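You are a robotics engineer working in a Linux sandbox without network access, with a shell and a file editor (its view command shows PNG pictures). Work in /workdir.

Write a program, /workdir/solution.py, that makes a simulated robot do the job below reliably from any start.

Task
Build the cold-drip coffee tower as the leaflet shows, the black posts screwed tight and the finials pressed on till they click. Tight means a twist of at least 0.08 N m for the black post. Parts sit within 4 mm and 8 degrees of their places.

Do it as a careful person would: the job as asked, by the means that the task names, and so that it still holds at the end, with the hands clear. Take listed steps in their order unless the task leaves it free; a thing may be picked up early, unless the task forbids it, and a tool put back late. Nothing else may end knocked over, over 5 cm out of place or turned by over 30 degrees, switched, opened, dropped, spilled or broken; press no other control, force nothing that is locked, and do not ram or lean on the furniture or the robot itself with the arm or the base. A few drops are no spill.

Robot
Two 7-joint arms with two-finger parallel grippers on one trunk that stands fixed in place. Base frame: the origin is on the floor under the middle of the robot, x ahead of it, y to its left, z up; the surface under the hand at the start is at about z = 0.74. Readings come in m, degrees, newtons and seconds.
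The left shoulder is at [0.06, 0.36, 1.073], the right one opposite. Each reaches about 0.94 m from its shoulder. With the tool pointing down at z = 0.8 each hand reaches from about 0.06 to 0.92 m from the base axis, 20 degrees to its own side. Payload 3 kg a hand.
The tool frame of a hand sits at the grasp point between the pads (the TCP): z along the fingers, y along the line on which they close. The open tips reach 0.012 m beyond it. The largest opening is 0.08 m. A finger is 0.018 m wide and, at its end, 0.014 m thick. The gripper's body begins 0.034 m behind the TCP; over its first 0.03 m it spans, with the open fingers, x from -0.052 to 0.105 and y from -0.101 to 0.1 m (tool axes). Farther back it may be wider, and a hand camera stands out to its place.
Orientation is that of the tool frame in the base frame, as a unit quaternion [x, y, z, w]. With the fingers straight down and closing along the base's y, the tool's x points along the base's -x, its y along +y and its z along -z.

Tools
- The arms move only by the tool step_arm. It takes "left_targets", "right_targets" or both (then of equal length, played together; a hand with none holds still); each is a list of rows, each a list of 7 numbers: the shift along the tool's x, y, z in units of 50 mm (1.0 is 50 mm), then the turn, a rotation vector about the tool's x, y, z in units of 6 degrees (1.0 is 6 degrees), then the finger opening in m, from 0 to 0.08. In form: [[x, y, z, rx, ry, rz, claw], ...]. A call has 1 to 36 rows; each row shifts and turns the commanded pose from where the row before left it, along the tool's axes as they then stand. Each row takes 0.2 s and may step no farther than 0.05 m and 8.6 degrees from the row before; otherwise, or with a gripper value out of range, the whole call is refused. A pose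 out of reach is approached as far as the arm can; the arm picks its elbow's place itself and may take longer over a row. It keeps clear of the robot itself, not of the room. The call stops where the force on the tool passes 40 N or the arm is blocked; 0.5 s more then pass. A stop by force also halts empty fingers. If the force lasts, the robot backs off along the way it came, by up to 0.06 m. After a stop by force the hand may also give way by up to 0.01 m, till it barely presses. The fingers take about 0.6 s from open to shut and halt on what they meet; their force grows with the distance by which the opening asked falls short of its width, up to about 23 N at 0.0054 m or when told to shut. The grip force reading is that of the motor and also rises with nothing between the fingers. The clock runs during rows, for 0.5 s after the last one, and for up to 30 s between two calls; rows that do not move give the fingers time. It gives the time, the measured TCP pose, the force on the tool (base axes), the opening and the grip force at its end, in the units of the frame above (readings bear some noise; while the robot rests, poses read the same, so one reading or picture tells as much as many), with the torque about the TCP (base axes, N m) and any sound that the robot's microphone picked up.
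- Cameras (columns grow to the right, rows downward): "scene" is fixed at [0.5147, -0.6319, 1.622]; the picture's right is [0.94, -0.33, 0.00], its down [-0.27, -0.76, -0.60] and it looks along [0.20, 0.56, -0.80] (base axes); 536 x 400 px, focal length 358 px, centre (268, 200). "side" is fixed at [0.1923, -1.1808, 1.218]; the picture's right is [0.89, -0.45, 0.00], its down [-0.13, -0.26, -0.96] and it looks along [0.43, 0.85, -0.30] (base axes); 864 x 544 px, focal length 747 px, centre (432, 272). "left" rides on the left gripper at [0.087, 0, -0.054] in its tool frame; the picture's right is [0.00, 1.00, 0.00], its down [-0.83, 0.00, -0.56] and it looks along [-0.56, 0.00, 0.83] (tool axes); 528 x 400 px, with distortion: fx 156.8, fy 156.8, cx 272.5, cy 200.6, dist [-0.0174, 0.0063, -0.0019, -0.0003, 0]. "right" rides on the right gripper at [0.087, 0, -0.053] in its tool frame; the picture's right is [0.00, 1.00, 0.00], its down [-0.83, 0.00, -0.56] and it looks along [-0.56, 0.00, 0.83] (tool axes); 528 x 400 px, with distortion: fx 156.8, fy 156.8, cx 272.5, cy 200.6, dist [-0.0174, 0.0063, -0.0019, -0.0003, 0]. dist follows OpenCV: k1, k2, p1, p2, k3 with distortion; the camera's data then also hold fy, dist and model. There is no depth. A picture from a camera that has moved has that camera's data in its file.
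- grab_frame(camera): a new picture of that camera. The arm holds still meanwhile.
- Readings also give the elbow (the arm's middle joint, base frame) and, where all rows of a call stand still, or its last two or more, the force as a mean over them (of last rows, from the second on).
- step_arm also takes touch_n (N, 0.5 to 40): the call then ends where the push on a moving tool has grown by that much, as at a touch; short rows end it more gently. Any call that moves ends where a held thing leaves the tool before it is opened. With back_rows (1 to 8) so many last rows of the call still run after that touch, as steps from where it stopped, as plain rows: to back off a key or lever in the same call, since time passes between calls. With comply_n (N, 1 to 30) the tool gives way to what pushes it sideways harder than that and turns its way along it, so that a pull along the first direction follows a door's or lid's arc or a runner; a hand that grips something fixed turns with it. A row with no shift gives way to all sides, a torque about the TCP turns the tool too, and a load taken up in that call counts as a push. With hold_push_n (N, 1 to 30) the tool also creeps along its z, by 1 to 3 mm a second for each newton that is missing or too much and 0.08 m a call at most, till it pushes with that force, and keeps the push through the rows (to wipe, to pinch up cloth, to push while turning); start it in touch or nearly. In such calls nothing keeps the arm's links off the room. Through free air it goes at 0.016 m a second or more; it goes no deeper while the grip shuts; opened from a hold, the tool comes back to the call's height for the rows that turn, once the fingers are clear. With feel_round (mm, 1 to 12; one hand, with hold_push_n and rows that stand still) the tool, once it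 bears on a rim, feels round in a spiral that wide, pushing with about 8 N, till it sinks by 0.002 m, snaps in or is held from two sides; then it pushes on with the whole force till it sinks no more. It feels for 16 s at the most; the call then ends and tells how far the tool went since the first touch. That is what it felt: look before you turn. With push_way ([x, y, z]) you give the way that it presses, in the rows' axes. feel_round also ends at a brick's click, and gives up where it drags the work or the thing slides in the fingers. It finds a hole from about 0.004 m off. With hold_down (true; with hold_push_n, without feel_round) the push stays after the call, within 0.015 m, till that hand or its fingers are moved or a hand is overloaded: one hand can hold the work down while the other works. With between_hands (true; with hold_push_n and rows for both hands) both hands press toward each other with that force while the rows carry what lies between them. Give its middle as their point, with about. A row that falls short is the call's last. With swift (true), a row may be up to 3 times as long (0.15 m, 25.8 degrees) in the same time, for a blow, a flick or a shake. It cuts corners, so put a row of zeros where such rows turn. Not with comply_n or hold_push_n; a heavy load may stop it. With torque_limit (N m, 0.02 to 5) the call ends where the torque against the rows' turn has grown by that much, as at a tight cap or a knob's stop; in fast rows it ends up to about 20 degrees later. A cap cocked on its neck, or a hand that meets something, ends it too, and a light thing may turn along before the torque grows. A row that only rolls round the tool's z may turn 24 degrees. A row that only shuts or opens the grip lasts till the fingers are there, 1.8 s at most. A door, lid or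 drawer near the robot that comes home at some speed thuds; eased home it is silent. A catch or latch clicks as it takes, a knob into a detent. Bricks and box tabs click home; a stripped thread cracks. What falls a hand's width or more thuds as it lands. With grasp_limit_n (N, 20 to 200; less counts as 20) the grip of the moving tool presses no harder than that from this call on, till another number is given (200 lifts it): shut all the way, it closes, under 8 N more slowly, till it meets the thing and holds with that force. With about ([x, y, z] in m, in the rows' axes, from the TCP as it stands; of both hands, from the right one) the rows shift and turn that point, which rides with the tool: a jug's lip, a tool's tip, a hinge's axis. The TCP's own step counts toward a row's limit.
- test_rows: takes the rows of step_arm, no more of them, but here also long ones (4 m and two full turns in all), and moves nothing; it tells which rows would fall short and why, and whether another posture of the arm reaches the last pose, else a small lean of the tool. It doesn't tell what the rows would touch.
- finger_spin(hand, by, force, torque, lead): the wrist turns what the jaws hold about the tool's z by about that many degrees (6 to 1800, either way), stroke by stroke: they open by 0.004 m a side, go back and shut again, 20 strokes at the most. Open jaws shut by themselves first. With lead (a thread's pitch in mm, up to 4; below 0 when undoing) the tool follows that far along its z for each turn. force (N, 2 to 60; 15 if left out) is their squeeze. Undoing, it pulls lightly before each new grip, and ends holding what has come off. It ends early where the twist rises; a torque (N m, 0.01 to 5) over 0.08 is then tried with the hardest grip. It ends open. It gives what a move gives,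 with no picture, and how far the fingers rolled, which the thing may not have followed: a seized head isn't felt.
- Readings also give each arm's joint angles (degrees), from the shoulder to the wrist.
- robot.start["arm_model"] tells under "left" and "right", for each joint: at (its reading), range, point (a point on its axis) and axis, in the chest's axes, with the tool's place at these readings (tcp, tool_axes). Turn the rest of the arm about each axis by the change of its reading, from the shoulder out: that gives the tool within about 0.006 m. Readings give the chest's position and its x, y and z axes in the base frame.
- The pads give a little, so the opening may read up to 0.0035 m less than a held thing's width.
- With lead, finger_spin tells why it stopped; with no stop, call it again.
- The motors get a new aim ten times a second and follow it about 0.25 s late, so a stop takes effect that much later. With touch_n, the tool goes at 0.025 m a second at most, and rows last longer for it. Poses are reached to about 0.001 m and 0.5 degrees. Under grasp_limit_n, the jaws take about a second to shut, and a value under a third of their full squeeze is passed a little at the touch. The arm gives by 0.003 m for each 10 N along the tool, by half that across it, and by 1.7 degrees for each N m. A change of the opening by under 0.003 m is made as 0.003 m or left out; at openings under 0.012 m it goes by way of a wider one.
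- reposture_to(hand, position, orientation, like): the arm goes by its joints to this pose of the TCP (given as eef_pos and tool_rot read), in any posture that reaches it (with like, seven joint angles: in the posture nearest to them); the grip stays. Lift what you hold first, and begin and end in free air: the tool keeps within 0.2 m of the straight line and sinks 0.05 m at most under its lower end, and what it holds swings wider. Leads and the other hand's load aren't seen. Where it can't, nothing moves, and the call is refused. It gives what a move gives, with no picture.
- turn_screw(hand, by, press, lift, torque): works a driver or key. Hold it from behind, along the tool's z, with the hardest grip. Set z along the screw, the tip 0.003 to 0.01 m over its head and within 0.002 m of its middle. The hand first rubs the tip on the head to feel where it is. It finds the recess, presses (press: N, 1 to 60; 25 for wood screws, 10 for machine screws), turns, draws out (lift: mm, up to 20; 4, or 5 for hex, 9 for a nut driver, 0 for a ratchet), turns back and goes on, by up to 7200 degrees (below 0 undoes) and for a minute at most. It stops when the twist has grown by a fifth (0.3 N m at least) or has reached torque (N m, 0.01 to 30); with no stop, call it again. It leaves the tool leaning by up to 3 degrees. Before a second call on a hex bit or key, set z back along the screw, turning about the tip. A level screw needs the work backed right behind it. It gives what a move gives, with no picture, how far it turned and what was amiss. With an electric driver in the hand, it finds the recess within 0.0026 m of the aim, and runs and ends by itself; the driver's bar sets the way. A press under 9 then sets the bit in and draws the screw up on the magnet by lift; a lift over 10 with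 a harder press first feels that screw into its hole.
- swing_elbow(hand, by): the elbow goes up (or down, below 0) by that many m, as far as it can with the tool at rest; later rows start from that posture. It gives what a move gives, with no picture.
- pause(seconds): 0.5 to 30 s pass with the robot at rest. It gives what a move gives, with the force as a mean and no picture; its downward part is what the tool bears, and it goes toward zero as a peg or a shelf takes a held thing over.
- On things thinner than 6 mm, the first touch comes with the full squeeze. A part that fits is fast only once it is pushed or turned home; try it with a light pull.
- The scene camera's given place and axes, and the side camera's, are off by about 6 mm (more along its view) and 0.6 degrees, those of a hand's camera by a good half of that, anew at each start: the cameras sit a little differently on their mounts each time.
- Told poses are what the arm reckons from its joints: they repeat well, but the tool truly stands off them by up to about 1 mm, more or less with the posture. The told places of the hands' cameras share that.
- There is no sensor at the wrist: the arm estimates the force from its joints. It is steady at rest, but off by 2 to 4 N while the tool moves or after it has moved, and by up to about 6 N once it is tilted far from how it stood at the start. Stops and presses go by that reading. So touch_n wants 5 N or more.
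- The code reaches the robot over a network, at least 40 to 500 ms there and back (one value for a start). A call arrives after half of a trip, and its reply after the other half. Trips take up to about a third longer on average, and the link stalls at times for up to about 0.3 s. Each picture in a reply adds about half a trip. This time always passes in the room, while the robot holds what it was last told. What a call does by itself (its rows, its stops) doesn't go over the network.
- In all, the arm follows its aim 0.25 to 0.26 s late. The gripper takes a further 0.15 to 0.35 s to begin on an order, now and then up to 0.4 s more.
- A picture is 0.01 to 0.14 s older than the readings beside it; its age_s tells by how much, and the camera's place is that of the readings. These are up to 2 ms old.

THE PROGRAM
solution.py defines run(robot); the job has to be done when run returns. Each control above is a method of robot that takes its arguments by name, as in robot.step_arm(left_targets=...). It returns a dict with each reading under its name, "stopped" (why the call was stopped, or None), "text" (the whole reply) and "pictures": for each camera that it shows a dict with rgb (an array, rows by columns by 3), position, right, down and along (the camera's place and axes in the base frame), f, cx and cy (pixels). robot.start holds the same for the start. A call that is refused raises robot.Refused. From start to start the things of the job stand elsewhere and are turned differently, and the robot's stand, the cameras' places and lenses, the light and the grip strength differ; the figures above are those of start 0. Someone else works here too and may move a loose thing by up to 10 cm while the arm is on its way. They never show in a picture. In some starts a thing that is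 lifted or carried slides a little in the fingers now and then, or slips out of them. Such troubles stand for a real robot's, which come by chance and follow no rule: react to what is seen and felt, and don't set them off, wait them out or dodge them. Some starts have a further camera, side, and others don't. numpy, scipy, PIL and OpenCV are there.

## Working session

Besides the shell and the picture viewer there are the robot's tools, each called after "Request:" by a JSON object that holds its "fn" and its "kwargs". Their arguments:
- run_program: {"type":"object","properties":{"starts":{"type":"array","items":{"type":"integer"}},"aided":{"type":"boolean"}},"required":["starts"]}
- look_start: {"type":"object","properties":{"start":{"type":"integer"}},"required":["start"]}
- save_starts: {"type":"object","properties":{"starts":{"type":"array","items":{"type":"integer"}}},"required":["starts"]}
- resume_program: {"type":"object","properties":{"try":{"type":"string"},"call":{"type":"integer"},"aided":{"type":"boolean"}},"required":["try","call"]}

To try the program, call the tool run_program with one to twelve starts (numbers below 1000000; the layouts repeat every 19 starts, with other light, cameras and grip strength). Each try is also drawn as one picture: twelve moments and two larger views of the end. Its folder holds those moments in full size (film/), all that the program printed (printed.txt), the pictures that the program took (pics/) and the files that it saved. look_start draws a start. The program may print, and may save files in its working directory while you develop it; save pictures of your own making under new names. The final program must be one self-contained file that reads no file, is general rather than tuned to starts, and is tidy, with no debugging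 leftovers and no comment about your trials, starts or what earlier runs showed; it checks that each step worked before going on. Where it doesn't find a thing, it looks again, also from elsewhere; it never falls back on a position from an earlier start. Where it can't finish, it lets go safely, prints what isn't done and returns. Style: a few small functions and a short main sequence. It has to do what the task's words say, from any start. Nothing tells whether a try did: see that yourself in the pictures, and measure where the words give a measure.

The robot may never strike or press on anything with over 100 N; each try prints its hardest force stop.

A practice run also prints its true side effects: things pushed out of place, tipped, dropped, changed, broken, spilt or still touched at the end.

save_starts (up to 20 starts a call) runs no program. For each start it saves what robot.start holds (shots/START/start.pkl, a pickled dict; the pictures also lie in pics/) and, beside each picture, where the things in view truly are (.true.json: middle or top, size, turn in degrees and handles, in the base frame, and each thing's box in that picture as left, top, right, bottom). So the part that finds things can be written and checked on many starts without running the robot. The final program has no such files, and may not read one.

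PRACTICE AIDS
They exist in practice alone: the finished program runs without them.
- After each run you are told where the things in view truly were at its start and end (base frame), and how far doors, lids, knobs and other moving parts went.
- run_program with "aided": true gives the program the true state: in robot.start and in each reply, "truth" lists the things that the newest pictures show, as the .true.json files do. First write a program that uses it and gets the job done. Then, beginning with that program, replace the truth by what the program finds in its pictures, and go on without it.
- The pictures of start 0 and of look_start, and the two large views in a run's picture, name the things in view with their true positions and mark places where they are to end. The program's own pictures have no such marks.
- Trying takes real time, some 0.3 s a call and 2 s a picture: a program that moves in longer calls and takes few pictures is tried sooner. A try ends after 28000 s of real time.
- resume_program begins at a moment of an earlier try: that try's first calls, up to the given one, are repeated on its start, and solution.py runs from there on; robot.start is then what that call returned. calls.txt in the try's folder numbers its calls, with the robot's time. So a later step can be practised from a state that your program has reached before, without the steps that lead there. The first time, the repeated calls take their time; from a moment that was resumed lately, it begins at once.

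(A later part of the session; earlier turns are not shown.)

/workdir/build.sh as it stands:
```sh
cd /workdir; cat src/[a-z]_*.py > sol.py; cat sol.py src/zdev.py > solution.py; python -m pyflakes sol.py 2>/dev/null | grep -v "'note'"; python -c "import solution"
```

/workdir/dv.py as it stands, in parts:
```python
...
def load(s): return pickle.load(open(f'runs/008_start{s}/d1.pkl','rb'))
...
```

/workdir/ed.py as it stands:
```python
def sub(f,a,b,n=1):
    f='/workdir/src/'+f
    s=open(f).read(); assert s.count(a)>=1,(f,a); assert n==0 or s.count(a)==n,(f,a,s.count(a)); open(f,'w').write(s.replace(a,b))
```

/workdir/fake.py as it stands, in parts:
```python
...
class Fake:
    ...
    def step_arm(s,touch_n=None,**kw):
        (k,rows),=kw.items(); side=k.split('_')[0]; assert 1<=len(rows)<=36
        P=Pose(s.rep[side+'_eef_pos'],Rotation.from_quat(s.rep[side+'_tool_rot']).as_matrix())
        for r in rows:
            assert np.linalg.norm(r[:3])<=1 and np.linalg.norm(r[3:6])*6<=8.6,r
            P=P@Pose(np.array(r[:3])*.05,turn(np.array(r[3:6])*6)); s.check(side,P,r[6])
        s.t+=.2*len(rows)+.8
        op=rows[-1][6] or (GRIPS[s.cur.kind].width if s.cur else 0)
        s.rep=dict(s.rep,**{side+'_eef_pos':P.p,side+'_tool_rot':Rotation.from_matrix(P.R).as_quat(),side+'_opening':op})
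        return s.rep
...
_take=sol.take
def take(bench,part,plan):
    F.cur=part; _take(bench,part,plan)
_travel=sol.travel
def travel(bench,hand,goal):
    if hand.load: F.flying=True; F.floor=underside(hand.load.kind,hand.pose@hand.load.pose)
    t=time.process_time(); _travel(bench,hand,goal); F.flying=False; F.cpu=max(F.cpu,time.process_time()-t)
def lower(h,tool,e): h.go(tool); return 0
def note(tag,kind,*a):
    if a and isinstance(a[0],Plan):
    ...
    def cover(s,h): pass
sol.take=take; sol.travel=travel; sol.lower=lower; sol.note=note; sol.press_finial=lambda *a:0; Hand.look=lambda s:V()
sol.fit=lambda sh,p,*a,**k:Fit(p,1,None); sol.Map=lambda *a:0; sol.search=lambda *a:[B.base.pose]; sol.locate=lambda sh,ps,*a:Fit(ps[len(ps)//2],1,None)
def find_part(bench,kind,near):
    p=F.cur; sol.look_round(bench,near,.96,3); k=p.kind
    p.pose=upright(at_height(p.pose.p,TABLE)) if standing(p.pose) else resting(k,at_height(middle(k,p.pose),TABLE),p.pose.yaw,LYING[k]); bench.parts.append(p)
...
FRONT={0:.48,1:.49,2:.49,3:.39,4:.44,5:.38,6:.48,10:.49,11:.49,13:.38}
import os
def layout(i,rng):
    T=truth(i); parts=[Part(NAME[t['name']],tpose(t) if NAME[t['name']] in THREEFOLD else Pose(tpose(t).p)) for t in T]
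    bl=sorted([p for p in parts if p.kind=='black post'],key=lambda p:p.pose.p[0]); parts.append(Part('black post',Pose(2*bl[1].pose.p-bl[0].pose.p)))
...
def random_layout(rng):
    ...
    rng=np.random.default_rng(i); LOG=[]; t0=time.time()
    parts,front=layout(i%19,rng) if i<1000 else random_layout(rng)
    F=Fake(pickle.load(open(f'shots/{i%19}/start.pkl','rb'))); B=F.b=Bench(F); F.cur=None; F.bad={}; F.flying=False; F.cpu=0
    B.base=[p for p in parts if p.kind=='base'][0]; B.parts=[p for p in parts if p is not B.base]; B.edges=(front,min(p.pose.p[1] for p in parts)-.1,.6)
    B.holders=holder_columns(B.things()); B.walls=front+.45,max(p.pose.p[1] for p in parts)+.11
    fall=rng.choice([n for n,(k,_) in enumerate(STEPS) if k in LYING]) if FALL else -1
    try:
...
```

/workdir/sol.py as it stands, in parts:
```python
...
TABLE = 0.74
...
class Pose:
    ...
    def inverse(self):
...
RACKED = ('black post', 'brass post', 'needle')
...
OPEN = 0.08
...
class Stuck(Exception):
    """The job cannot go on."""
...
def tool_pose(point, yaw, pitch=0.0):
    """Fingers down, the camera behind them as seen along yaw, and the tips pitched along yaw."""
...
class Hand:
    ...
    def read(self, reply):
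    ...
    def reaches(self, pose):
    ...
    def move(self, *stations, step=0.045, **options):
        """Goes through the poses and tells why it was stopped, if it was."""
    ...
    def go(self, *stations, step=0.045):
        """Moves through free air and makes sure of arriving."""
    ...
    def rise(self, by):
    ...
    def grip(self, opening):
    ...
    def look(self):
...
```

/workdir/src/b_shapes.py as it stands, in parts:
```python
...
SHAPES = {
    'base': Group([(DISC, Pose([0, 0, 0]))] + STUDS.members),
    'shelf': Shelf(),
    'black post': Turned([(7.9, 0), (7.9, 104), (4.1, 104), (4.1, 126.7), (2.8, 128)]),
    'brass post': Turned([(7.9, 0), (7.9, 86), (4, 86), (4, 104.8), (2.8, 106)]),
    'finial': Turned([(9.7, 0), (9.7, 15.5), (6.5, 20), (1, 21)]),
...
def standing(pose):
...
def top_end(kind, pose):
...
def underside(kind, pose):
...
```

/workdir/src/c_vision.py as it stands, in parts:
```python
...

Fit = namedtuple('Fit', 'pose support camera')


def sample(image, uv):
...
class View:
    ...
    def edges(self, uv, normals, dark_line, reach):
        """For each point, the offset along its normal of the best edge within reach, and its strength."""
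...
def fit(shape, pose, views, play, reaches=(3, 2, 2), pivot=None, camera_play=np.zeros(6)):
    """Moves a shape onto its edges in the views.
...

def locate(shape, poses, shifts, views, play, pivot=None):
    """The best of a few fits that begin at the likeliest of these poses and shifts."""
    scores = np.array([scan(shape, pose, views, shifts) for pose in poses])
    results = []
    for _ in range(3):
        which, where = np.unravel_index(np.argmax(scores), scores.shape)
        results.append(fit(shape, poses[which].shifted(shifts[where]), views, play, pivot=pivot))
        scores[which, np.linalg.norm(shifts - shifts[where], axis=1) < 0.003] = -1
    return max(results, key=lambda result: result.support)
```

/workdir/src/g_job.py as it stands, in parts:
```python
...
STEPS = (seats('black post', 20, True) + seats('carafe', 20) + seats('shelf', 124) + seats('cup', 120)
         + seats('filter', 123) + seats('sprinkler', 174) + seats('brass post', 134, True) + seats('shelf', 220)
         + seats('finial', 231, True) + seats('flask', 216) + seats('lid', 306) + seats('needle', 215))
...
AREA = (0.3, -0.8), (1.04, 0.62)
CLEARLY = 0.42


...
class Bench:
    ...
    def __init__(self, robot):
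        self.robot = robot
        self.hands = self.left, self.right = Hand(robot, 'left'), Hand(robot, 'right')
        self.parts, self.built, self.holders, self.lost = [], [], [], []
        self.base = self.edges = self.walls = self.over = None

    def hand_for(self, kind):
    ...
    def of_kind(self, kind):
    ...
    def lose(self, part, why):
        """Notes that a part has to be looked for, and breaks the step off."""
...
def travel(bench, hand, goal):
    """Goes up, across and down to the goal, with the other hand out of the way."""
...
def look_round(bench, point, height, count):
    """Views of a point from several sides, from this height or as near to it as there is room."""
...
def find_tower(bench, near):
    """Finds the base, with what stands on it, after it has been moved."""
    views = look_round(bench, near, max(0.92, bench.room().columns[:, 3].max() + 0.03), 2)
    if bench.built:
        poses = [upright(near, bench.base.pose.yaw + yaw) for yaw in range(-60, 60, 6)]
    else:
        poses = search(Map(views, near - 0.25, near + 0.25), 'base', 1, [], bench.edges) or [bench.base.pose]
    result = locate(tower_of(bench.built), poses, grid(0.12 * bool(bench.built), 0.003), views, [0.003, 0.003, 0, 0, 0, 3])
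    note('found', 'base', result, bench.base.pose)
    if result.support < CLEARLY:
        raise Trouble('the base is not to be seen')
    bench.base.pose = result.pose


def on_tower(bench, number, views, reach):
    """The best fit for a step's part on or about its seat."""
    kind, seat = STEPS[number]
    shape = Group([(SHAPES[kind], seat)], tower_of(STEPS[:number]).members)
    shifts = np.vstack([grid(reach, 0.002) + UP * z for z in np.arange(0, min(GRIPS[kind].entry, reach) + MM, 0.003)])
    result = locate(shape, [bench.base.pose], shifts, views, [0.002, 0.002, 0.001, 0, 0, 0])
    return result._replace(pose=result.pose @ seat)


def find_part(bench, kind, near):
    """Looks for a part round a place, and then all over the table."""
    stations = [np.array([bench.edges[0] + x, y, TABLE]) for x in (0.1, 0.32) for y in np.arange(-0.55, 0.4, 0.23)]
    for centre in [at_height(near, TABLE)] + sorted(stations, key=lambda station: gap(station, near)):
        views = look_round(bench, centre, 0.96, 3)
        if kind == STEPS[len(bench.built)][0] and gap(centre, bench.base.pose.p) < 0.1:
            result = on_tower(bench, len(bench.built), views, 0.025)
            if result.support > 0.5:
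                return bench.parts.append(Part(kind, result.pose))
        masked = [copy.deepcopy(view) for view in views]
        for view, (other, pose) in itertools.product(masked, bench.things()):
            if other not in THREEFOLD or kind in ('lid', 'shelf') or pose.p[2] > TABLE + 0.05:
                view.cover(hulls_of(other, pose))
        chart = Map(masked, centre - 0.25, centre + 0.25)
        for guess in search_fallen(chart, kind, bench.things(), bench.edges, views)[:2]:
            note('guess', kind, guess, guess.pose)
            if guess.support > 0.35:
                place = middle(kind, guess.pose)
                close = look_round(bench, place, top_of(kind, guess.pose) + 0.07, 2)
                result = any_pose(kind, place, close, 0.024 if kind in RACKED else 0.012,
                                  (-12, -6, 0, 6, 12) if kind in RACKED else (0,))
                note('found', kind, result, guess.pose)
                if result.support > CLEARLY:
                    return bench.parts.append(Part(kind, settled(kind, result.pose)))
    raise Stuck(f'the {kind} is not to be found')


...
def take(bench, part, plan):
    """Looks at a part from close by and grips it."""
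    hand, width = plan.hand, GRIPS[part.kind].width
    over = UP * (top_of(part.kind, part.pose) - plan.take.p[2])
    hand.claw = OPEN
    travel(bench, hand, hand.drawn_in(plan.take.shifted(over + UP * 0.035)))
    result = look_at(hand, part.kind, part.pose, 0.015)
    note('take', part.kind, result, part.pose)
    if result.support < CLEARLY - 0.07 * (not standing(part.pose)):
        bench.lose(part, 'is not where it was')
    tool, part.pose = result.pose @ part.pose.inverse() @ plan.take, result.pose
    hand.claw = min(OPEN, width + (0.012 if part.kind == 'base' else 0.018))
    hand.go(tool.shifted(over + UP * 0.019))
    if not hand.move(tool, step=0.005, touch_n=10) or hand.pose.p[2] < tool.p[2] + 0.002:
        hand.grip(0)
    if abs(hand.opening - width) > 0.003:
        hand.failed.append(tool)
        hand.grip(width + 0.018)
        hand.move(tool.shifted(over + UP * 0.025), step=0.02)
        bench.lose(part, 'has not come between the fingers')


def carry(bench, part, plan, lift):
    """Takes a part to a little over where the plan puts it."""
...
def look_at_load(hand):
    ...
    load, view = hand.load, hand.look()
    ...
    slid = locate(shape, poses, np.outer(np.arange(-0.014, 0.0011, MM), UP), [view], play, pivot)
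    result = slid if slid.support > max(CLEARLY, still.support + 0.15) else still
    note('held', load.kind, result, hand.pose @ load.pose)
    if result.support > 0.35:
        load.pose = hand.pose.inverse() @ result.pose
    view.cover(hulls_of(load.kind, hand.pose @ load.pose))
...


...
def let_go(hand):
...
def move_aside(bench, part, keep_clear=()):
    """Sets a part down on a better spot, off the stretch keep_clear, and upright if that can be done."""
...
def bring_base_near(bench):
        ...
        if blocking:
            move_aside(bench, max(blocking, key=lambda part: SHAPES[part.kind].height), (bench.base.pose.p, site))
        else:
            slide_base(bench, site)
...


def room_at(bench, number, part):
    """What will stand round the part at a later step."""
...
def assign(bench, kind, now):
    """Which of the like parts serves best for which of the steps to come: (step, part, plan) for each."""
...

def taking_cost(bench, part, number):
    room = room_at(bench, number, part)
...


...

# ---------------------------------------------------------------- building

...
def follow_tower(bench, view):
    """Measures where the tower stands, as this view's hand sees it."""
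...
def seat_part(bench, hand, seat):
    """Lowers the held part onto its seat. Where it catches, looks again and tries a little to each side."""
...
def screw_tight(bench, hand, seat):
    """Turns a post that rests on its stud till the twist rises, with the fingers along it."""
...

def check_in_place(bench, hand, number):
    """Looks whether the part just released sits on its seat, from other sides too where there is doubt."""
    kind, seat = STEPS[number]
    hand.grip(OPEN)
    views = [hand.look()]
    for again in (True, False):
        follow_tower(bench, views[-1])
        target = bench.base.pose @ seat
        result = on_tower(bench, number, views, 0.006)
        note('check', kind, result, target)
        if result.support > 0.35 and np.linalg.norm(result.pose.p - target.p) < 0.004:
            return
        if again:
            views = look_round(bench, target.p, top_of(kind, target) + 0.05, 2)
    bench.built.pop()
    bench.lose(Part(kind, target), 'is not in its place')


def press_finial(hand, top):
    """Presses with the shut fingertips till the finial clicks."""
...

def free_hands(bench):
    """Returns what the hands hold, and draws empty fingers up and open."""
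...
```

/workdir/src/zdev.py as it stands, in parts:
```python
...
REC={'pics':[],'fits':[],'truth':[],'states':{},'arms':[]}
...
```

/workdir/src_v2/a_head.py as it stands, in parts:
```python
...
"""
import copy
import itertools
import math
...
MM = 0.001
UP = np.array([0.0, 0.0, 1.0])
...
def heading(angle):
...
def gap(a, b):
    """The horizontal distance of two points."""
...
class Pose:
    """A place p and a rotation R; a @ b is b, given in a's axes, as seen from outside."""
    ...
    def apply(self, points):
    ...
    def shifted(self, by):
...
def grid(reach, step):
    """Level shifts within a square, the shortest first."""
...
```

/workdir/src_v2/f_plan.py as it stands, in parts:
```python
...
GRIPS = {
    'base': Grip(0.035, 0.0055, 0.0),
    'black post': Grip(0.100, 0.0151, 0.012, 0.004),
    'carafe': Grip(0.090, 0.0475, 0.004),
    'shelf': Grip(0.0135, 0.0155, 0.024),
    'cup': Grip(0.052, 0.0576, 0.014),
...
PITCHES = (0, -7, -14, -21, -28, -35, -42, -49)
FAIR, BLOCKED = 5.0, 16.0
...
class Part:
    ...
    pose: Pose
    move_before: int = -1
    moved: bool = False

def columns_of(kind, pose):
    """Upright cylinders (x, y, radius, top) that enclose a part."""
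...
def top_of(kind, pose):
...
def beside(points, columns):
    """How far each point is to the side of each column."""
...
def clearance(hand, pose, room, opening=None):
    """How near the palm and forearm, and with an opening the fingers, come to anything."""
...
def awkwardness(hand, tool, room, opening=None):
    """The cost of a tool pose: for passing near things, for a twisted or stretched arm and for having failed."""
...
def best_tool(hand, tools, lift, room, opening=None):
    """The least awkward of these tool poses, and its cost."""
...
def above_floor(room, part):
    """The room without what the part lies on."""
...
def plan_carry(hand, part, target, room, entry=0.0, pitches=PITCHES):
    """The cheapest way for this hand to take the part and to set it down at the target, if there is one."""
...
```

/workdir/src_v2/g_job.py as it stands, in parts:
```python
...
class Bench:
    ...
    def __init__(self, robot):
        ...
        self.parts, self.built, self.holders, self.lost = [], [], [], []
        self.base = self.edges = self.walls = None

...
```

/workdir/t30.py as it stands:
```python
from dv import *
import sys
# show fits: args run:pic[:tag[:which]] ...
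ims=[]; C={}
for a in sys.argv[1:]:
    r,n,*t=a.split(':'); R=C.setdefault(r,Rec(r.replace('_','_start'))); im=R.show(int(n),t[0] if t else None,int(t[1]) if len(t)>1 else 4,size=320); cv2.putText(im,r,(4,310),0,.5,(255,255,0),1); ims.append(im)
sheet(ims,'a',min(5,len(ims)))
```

```bash
cd /workdir && python - <<'E'
from ed import sub
sub('c_vision.py','''def locate(shape''','''def likelier(expected, other):
    """The fit at the expected place, unless the other one is clearly better."""
    return other if other.support > max(CLEARLY, expected.support + 0.15) else expected


def locate(shape''')
sub('c_vision.py',"Fit = namedtuple('Fit', 'pose support camera')\n","Fit = namedtuple('Fit', 'pose support camera')\nFAINTLY, CLEARLY = 0.35, 0.42\n")
sub('g_job.py',"CLEARLY = 0.42\n","")
sub('g_job.py',"    result = slid if slid.support > max(CLEARLY, still.support + 0.15) else still\n","    result = likelier(still, slid)\n")
sub('g_job.py',"    if result.support > 0.35:\n        load.pose","    if result.support > FAINTLY:\n        load.pose")
sub('g_job.py',"if guess.support > 0.35:","if guess.support > FAINTLY:")
sub('g_job.py',"result.support < CLEARLY - 0.07 * (not standing(part.pose))","result.support < FAINTLY")
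sub('g_job.py','''    shifts = np.vstack([grid(reach, 0.002) + UP * z for z in np.arange(0, min(GRIPS[kind].entry, reach) + MM, 0.003)])
    result = locate(shape, [bench.base.pose], shifts, views, [0.002, 0.002, 0.001, 0, 0, 0])
''','''    shifts = np.vstack([grid(reach, 0.002) + UP * z for z in np.arange(0, min(GRIPS[kind].entry, 0.024) + MM, 0.003)])
    play = [0.002, 0.002, 0.001, 0, 0, 0]
    result = likelier(fit(shape, bench.base.pose, views, play), locate(shape, [bench.base.pose], shifts, views, play))
''')
sub('g_job.py',"if kind == STEPS[len(bench.built)][0] and gap(centre","if kind == STEPS[len(bench.built)][0] != 'filter' and gap(centre")
sub('g_job.py',"if result.support > 0.35 and np.linalg.norm(result.pose.p - target.p) < 0.004:","if result.support > CLEARLY and np.linalg.norm(result.pose.p - target.p) < 0.004:")
s=open('src/g_job.py').read()
a=s.index("def press_finial"); b=s.index("def free_hands")
s=s[:a]+'''def press_finial(bench, seat):
    """Presses the finial straight down with shut fingertips till it clicks."""
    top, options = (bench.base.pose @ seat).apply(UP * (SHAPES['finial'].height + GRIPS['finial'].rest)), []
    for hand, pitch in itertools.product(bench.hands, PITCHES[:3]):
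        tools = [tool_pose(top, yaw, pitch) @ Pose([0, 0, -0.012]) for yaw in range(0, 360, 15)]
        cost, tool = best_tool(hand, tools, 0.02, bench.room())
        options.append((cost + 3 * gap(hand.pose.p, top) + (pitch / 6) ** 2, hand, tool))
    _, hand, tool = min(options, key=lambda option: option[0])
    hand.claw = 0.0
    travel(bench, hand, tool.shifted(UP * 0.02))
    for force in (24, 29, 34):
        hand.go(tool.shifted(UP * 0.005))
        stopped = hand.move(tool.shifted(-UP * 0.028), step=0.0012, touch_n=force)
        note('pressed', hand.heard, hand, hand.pose.p[2] - tool.p[2])
        hand.rise(0.02 if stopped else 0.045)
        if 'snap' in bench.left.heard + bench.right.heard:
            return
    raise Stuck('the finial does not click')


def install(bench, number):
    """One step of the leaflet. After trouble, a part that is on its seat already stays there."""
    kind, seat = STEPS[number]
    hand = bench.hand_for(kind)
    if len(bench.built) == number:
        carry(bench, *make_ready(bench, number), GRIPS[kind].entry + 0.012)
        bench.left.heard = bench.right.heard = ''
        seat_part(bench, hand, seat)
        if kind == 'black post':
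            screw_tight(bench, hand, bench.base.pose @ seat)
        bench.built.append((kind, seat))
        let_go(hand)
    if kind != 'filter':  # It hardly shows in the cup, but has been felt to stand on its floor.
        check_in_place(bench, hand, number)
    if kind == 'finial':
        press_finial(bench, seat)


'''+s[b:]
a=s.index("def check_in_place"); b=s.index("def press_finial")
s=s[:a]+'''def check_in_place(bench, hand, number):
    """Looks whether the part just released sits on its seat, from other sides too where there is doubt."""
    kind, seat = STEPS[number]
    for from_here in (True, False)[gap(hand.pose.p, (bench.base.pose @ seat).p) > 0.06:]:
        target = bench.base.pose @ seat
        if from_here:
            hand.grip(OPEN)
        views = [hand.look()] if from_here else look_round(bench, target.p, top_of(kind, target) + 0.05, 2)
        follow_tower(bench, views[-1])
        result = on_tower(bench, number, views, 0.006)
        note('check', kind, result, bench.base.pose @ seat)
        if result.support > CLEARLY and np.linalg.norm(result.pose.p - bench.base.pose.apply(seat.p)) < 0.004:
            return
    bench.built.pop()
    bench.lose(Part(kind, target), 'is not in its place')


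'''+s[b:]
a=s.index("def taking_cost"); b=s.index("# ---------------------------------------------------------------- building")
s=s[:a]+'''def taking_cost(bench, part, number=None):
    room = bench.room([part]) if number is None else room_at(bench, number, part)
    return min(plan_carry(hand, part, None, room).cost for hand in bench.hands)


def schedule_moves(bench, now):
    """Marks the parts that had better be moved before the growing tower gets in their way."""
    for kind in {part.kind for part in bench.parts if part.move_before is None} - set(RACKED):
        for turn_comes, part, plan in assign(bench, kind, now):
            part.move_before = -1
            if plan.cost > FAIR and standing(part.pose):
                costs = {number: taking_cost(bench, part, number) for number in range(now, turn_comes + 1)}
                least = min(costs.values())
                if least < costs[turn_comes] - 0.5:
                    part.move_before = max(number for number, cost in costs.items() if cost < least + 0.2)


def neighbours_in_the_way(bench, part):
    """The fewest standing parts that have to go before a hand can get at this one."""
    movable = [other for other in bench.parts if other is not part and other.kind != 'needle' and standing(other.pose)]
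    fixed, opening, options = above_floor(bench.room([part] + movable), part), GRIPS[part.kind].width + 0.018, []
    alone = {other: fixed._replace(columns=np.array(columns_of(other.kind, other.pose))) for other in movable}
    for hand, pitch in itertools.product(bench.hands, PITCHES[::2]):
        for tool in (tool for _, takes in holds(part, pitch) for tool in takes[::2]):
            if hand.reaches(tool) and awkwardness(hand, tool, fixed, opening) < FAIR:
                options.append([other for other in movable if clearance(hand, tool, alone[other], opening) < 0.004])
    return min(options, key=len, default=[])


def uncover(bench, part):
    """Moves the neighbours that keep the hands from a part, and tells whether there were any."""
    for count in range(4):
        blocking = neighbours_in_the_way(bench, part) if taking_cost(bench, part) > 9 else []
        if not blocking:
            break
        move_aside(bench, min(blocking, key=lambda other: taking_cost(bench, other)),
                   (part.pose.p, top_end(part.kind, part.pose)))
    return count > 0


def make_ready(bench, number):
    """Moves and rights parts till this step's part can be fetched, and gives the part and the plan for it."""
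    kind = STEPS[number][0]
    if number == 0:
        bring_base_near(bench)
    schedule_moves(bench, number)
    for part in [part for part in bench.parts if part.move_before == number]:
        with contextlib.suppress(Stuck):
            uncover(bench, part)
            move_aside(bench, part)
        part.move_before = -1
    if not bench.of_kind(kind):
        find_part(bench, kind, bench.base.pose.p)
    for _ in range(8):
        _, part, plan = assign(bench, kind, number)[0]
        note('plan', kind, plan)
        if plan.cost < FAIR + 2 * (not standing(part.pose)):
            return part, plan
        if uncover(bench, part):
            continue
        if not standing(part.pose) or not part.moved and kind not in RACKED and taking_cost(bench, part) < plan.cost - 2:
            part.moved = standing(part.pose)
            move_aside(bench, part)
        elif plan.cost < BLOCKED:
            return part, plan
        else:
            break
    raise Stuck(f'there is no safe way to fetch the {kind}')


'''+s[b:]
open('src/g_job.py','w').write(s)
sub('g_job.py','''            move_aside(bench, max(blocking, key=lambda part: SHAPES[part.kind].height), (bench.base.pose.p, site))
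''','''            tallest = max(blocking, key=lambda part: SHAPES[part.kind].height)
            if not uncover(bench, tallest):
                move_aside(bench, tallest, (bench.base.pose.p, site))
''')
sub('g_job.py',"self.base = self.edges = self.walls = self.over = None","self.base = self.edges = self.walls = None")
sub('f_plan.py',"    move_before: int = -1\n","    move_before: int = None\n")
sub('a_head.py',"import copy\n","import contextlib\nimport copy\n")
sub('g_job.py','''    bench.base.pose = result.pose


def on_tower''','''    bench.base.pose = result.pose
    for part in bench.parts:
        part.move_before = None


def on_tower''')
s=open('fake.py').read()
s=s.replace("sol.press_finial=lambda *a:0; ","")
s=s.replace("s.rep=dict(s.rep,**{side+'_eef_pos'","s.rep=dict(s.rep,heard='snap',**{side+'_eef_pos'")
s=s.replace('''def take(bench,part,plan):
    F.cur=part; _take(bench,part,plan)''','''def take(bench,part,plan):
    F.cur=part; F.takes=getattr(F,'takes',0)+1
    if F.takes==getattr(F,'someone',-1) and part.kind not in RACKED and standing(part.pose):
        for t in range(300):
            q=part.pose.shifted(rng.uniform(.05,.1)*heading(rng.uniform(0,360))); c=np.array(columns_of(part.kind,q))
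            if (beside(c,B.room([part]).columns)-c[:,2:3]).min()>.012 and (c[:,0]-c[:,2]).min()>B.edges[0]+.01 and (c[:,0]+c[:,2]).max()<B.edges[0]+.46 and gap(q.p,B.hand_for(part.kind).shoulder)<.88:
                part.pose=q; LOG.append('[%s moved]'%part.kind); bench.lose(part,'x')
    _take(bench,part,plan)''')
s=s.replace("    p=F.cur; sol.look_round","    p=F.cur; p.move_before=None; p.moved=False; sol.look_round")
s=s.replace("    parts,front=layout(i%19,rng) if i<1000 else random_layout(rng)\n    F=","    parts,front=layout(i%19,rng) if i<1000 else random_layout(rng)\n    if i<1000 and (st:=surveyed(i%19)): parts,front=st\n    F=")
s=s.replace("    fall=rng.choice([n for","    F.someone=rng.integers(1,22) if i>=19 else -1\n    fall=rng.choice([n for")
s=s.replace("RAD={","""def surveyed(l):
    import glob,os
    if os.path.exists(f'states/{l}.pkl'):
        st=pickle.load(open(f'states/{l}.pkl','rb')); return [Part(k,Pose(p,R)) for k,p,R in st['parts']],st['edges'][0]
RAD={""")
s=s.replace("import os\n","import os\nsol.print=lambda *a:0\n",1)
open('fake.py','w').write(s)
E
cat > states.py <<'E'
import glob,pickle,os
os.makedirs('states',exist_ok=True)
for d in sorted(glob.glob('runs/01[3-9]*/rec.pkl')+glob.glob('runs/02*/rec.pkl')):
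    l=int(d.split('start')[1].split('/')[0])%19
    if os.path.exists(f'states/{l}.pkl'): continue
    st=pickle.load(open(d,'rb'))['states'].get('survey')
    if st and len(st['parts'])==19: pickle.dump(st,open(f'states/{l}.pkl','wb'))
print(sorted(int(f[:-4]) for f in os.listdir('states')))
E
python states.py; sh build.sh; OMP_NUM_THREADS=1 python fake.py 0 1 2 3 4 5 6 7 8 9 > f1.txt & OMP_NUM_THREADS=1 python fake.py 10 11 12 13 14 15 16 17 18 > f2.txt; wait; cat f1.txt f2.txt | cut -c1-250
```

```text
[0, 1, 2, 3, 4, 5, 6, 7, 9, 10, 11, 16, 18]
0 452s cpu21/1.9 slide base 0.0 p0 l81mm 
1 495s cpu24/1.6 aside carafe 0.0 p0 r440mm; slide base 0.6 p0 r130mm; plan sprinkler 2.7 p21; aside shelf 1.6 p14 l258mm; plan finial 46.5 p7; aside flask 0.1 p0 r226mm 
2 460s cpu19/1.0 slide base 0.0 p0 r10mm; aside carafe 2.3 p21 r310mm; plan finial 4.9 p21; plan lid 3.1 p14 
3 430s cpu21/1.5  
4 465s cpu27/1.4 slide base 0.3 p0 l58mm; plan finial 21.4 p0; aside finial 3.4 p28 l134mm 
5 433s cpu18/1.6 slide base 0.1 p0 l36mm; plan lid 2.6 p21 
6 485s cpu33/1.5 aside sprinkler 0.0 p0 r181mm; slide base 1.0 p0 r133mm; aside finial 0.4 p0 r179mm; aside carafe 1.8 p14 r256mm 
7 436s cpu20/1.5 slide base 0.0 p0 l28mm 
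8 434s cpu20/1.2 aside finial 2.0 p14 r172mm 
9 399s cpu20/1.4  {'finial': array([99., 92.,  3., 43.])}
10 481s cpu25/2.0 slide base 0.0 p0 l85mm; aside filter 5.6 p42 r484mm; plan cup 2.7 p21 
11 480s cpu29/1.9 aside cup 0.0 p0 r369mm; aside finial 0.0 p0 r291mm; slide base 0.1 p0 r184mm; aside carafe 2.5 p21 r213mm; plan flask 2.4 p21 
12 425s cpu25/2.1  
13 403s cpu25/2.1  
14 435s cpu23/1.6 slide base 0.1 p0 l22mm 
15 404s cpu24/2.3  
16 453s cpu23/1.7 slide base 0.0 p0 l22mm; aside filter 1.9 p14 r108mm; plan finial 2.6 p21 
17 427s cpu21/1.6 slide base 0.1 p0 r36mm 
18 506s cpu27/1.3 aside shelf 0.0 p0 r89mm; slide base 0.0 p0 r178mm; aside finial 0.1 p0 r85mm; aside carafe 1.7 p14 r278mm 
```

```bash
cd /workdir; (OMP_NUM_THREADS=1 python fake.py $(seq 19 62) > f1.txt & OMP_NUM_THREADS=1 python fake.py $(seq 1000 1043) > f2.txt; wait); grep -h "EXC\|array" f1.txt f2.txt | cut -c1-420; wc -l f1.txt f2.txt
```

```text
Still running in the background as job /tmp/bash_jobs.1000/0f2b977c45b4 (pid 12252).
```

```bash
cd /workdir && cat > src/xexp3.py <<'E'

# ---- drop injection
import random, os
_seed=int(os.getcwd().split('start')[-1]) if 'start' in os.getcwd() else 0
_rng=random.Random(_seed)
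_menu=[['carafe','needle','lid'],['cup','flask','finial'],['filter','brass post','needle'],['black post','sprinkler','flask'],['carafe','filter','shelf'],['cup','black post','needle']]
DROPS=list(_menu[_seed%6]); REC['drops']=[]
_move=Hand.move
def _dmove(s,*stations,step=0.045,**o):
    if s.load and len(stations)>3 and s.load.kind in DROPS and s.load.stood:
        DROPS.remove(s.load.kind); k=_rng.randint(1,max(1,int(len(stations)*.6)))
        _move(s,*stations[:k],step=step)
        s.claw=GRIPS[s.load.kind].width+0.008; r=s.pose.inverse()@stations[min(k+1,len(stations)-1)]; d=r.p/max(1,np.linalg.norm(r.p)/.03)/.05/3
        s.read(s.robot.step_arm(**{s.side+'_targets':[[*map(float,d),0,0,0,s.claw]]*3}))
        print('DROP',s.load.kind,'row',k,'of',len(stations),'at',s.pose.p*1e3,'height %.0f'%((underside(s.load.kind,s.pose@s.load.pose)-TABLE)*1e3))
        s.grip(0); return 'dropped'
    return _move(s,*stations,step=step,**o)
Hand.move=_dmove
E
cat >> src/zdev.py <<'E'
_install=install
def install(bench,number):
    REC['states'][number,PX.n]=dict(edges=bench.edges,walls=bench.walls,holders=bench.holders,built=len(bench.built),parts=[(p.kind,p.pose.p,p.pose.R) for p in [bench.base]+bench.parts])
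    try: return _install(bench,number)
    except Stuck:
        REC['states']['stuck']=dict(edges=bench.edges,walls=bench.walls,holders=bench.holders,built=len(bench.built),parts=[(p.kind,p.pose.p,p.pose.R) for p in [bench.base]+bench.parts]); raise
E
```

```text
(no output)
```

```bash
cd /workdir && cat /tmp/bash_jobs.1000/0f2b977c45b4/stdout
```

```text
28 412s cpu18/1.2 [filter moved] {'finial': array([99., 92.,  3., 43.])}
46 453s cpu24/1.1 [finial moved]; plan finial 30.7 p7; aside finial 20.9 p49 l89mm {'finial': array([99., 82., -2., 19.])}
47 411s cpu18/1.1 [cup moved] {'finial': array([99., 92.,  3., 43.])}
1003 445s cpu30/1.4 [cup moved]; plan sprinkler 13.3 p0; aside sprinkler 13.3 p0 r171mm; plan finial 9.9 p21; aside finial 3.0 p28 r72mm {'sprinkler': array([99., 99., -1., 32.])}
1041 491s cpu31/1.4 plan finial 5.0 p21; plan finial 22.3 p21; aside finial 4.7 p35 l201mm; aside finial 9.7 p35 r300mm {'finial': array([10., 28.,  0., 99.])}
  44 f1.txt
  44 f2.txt
  88 total
```

```bash
cd /workdir && sh build.sh && cat src/xexp3.py >> solution.py && python -c "import solution"
```

```text
(no output)
```

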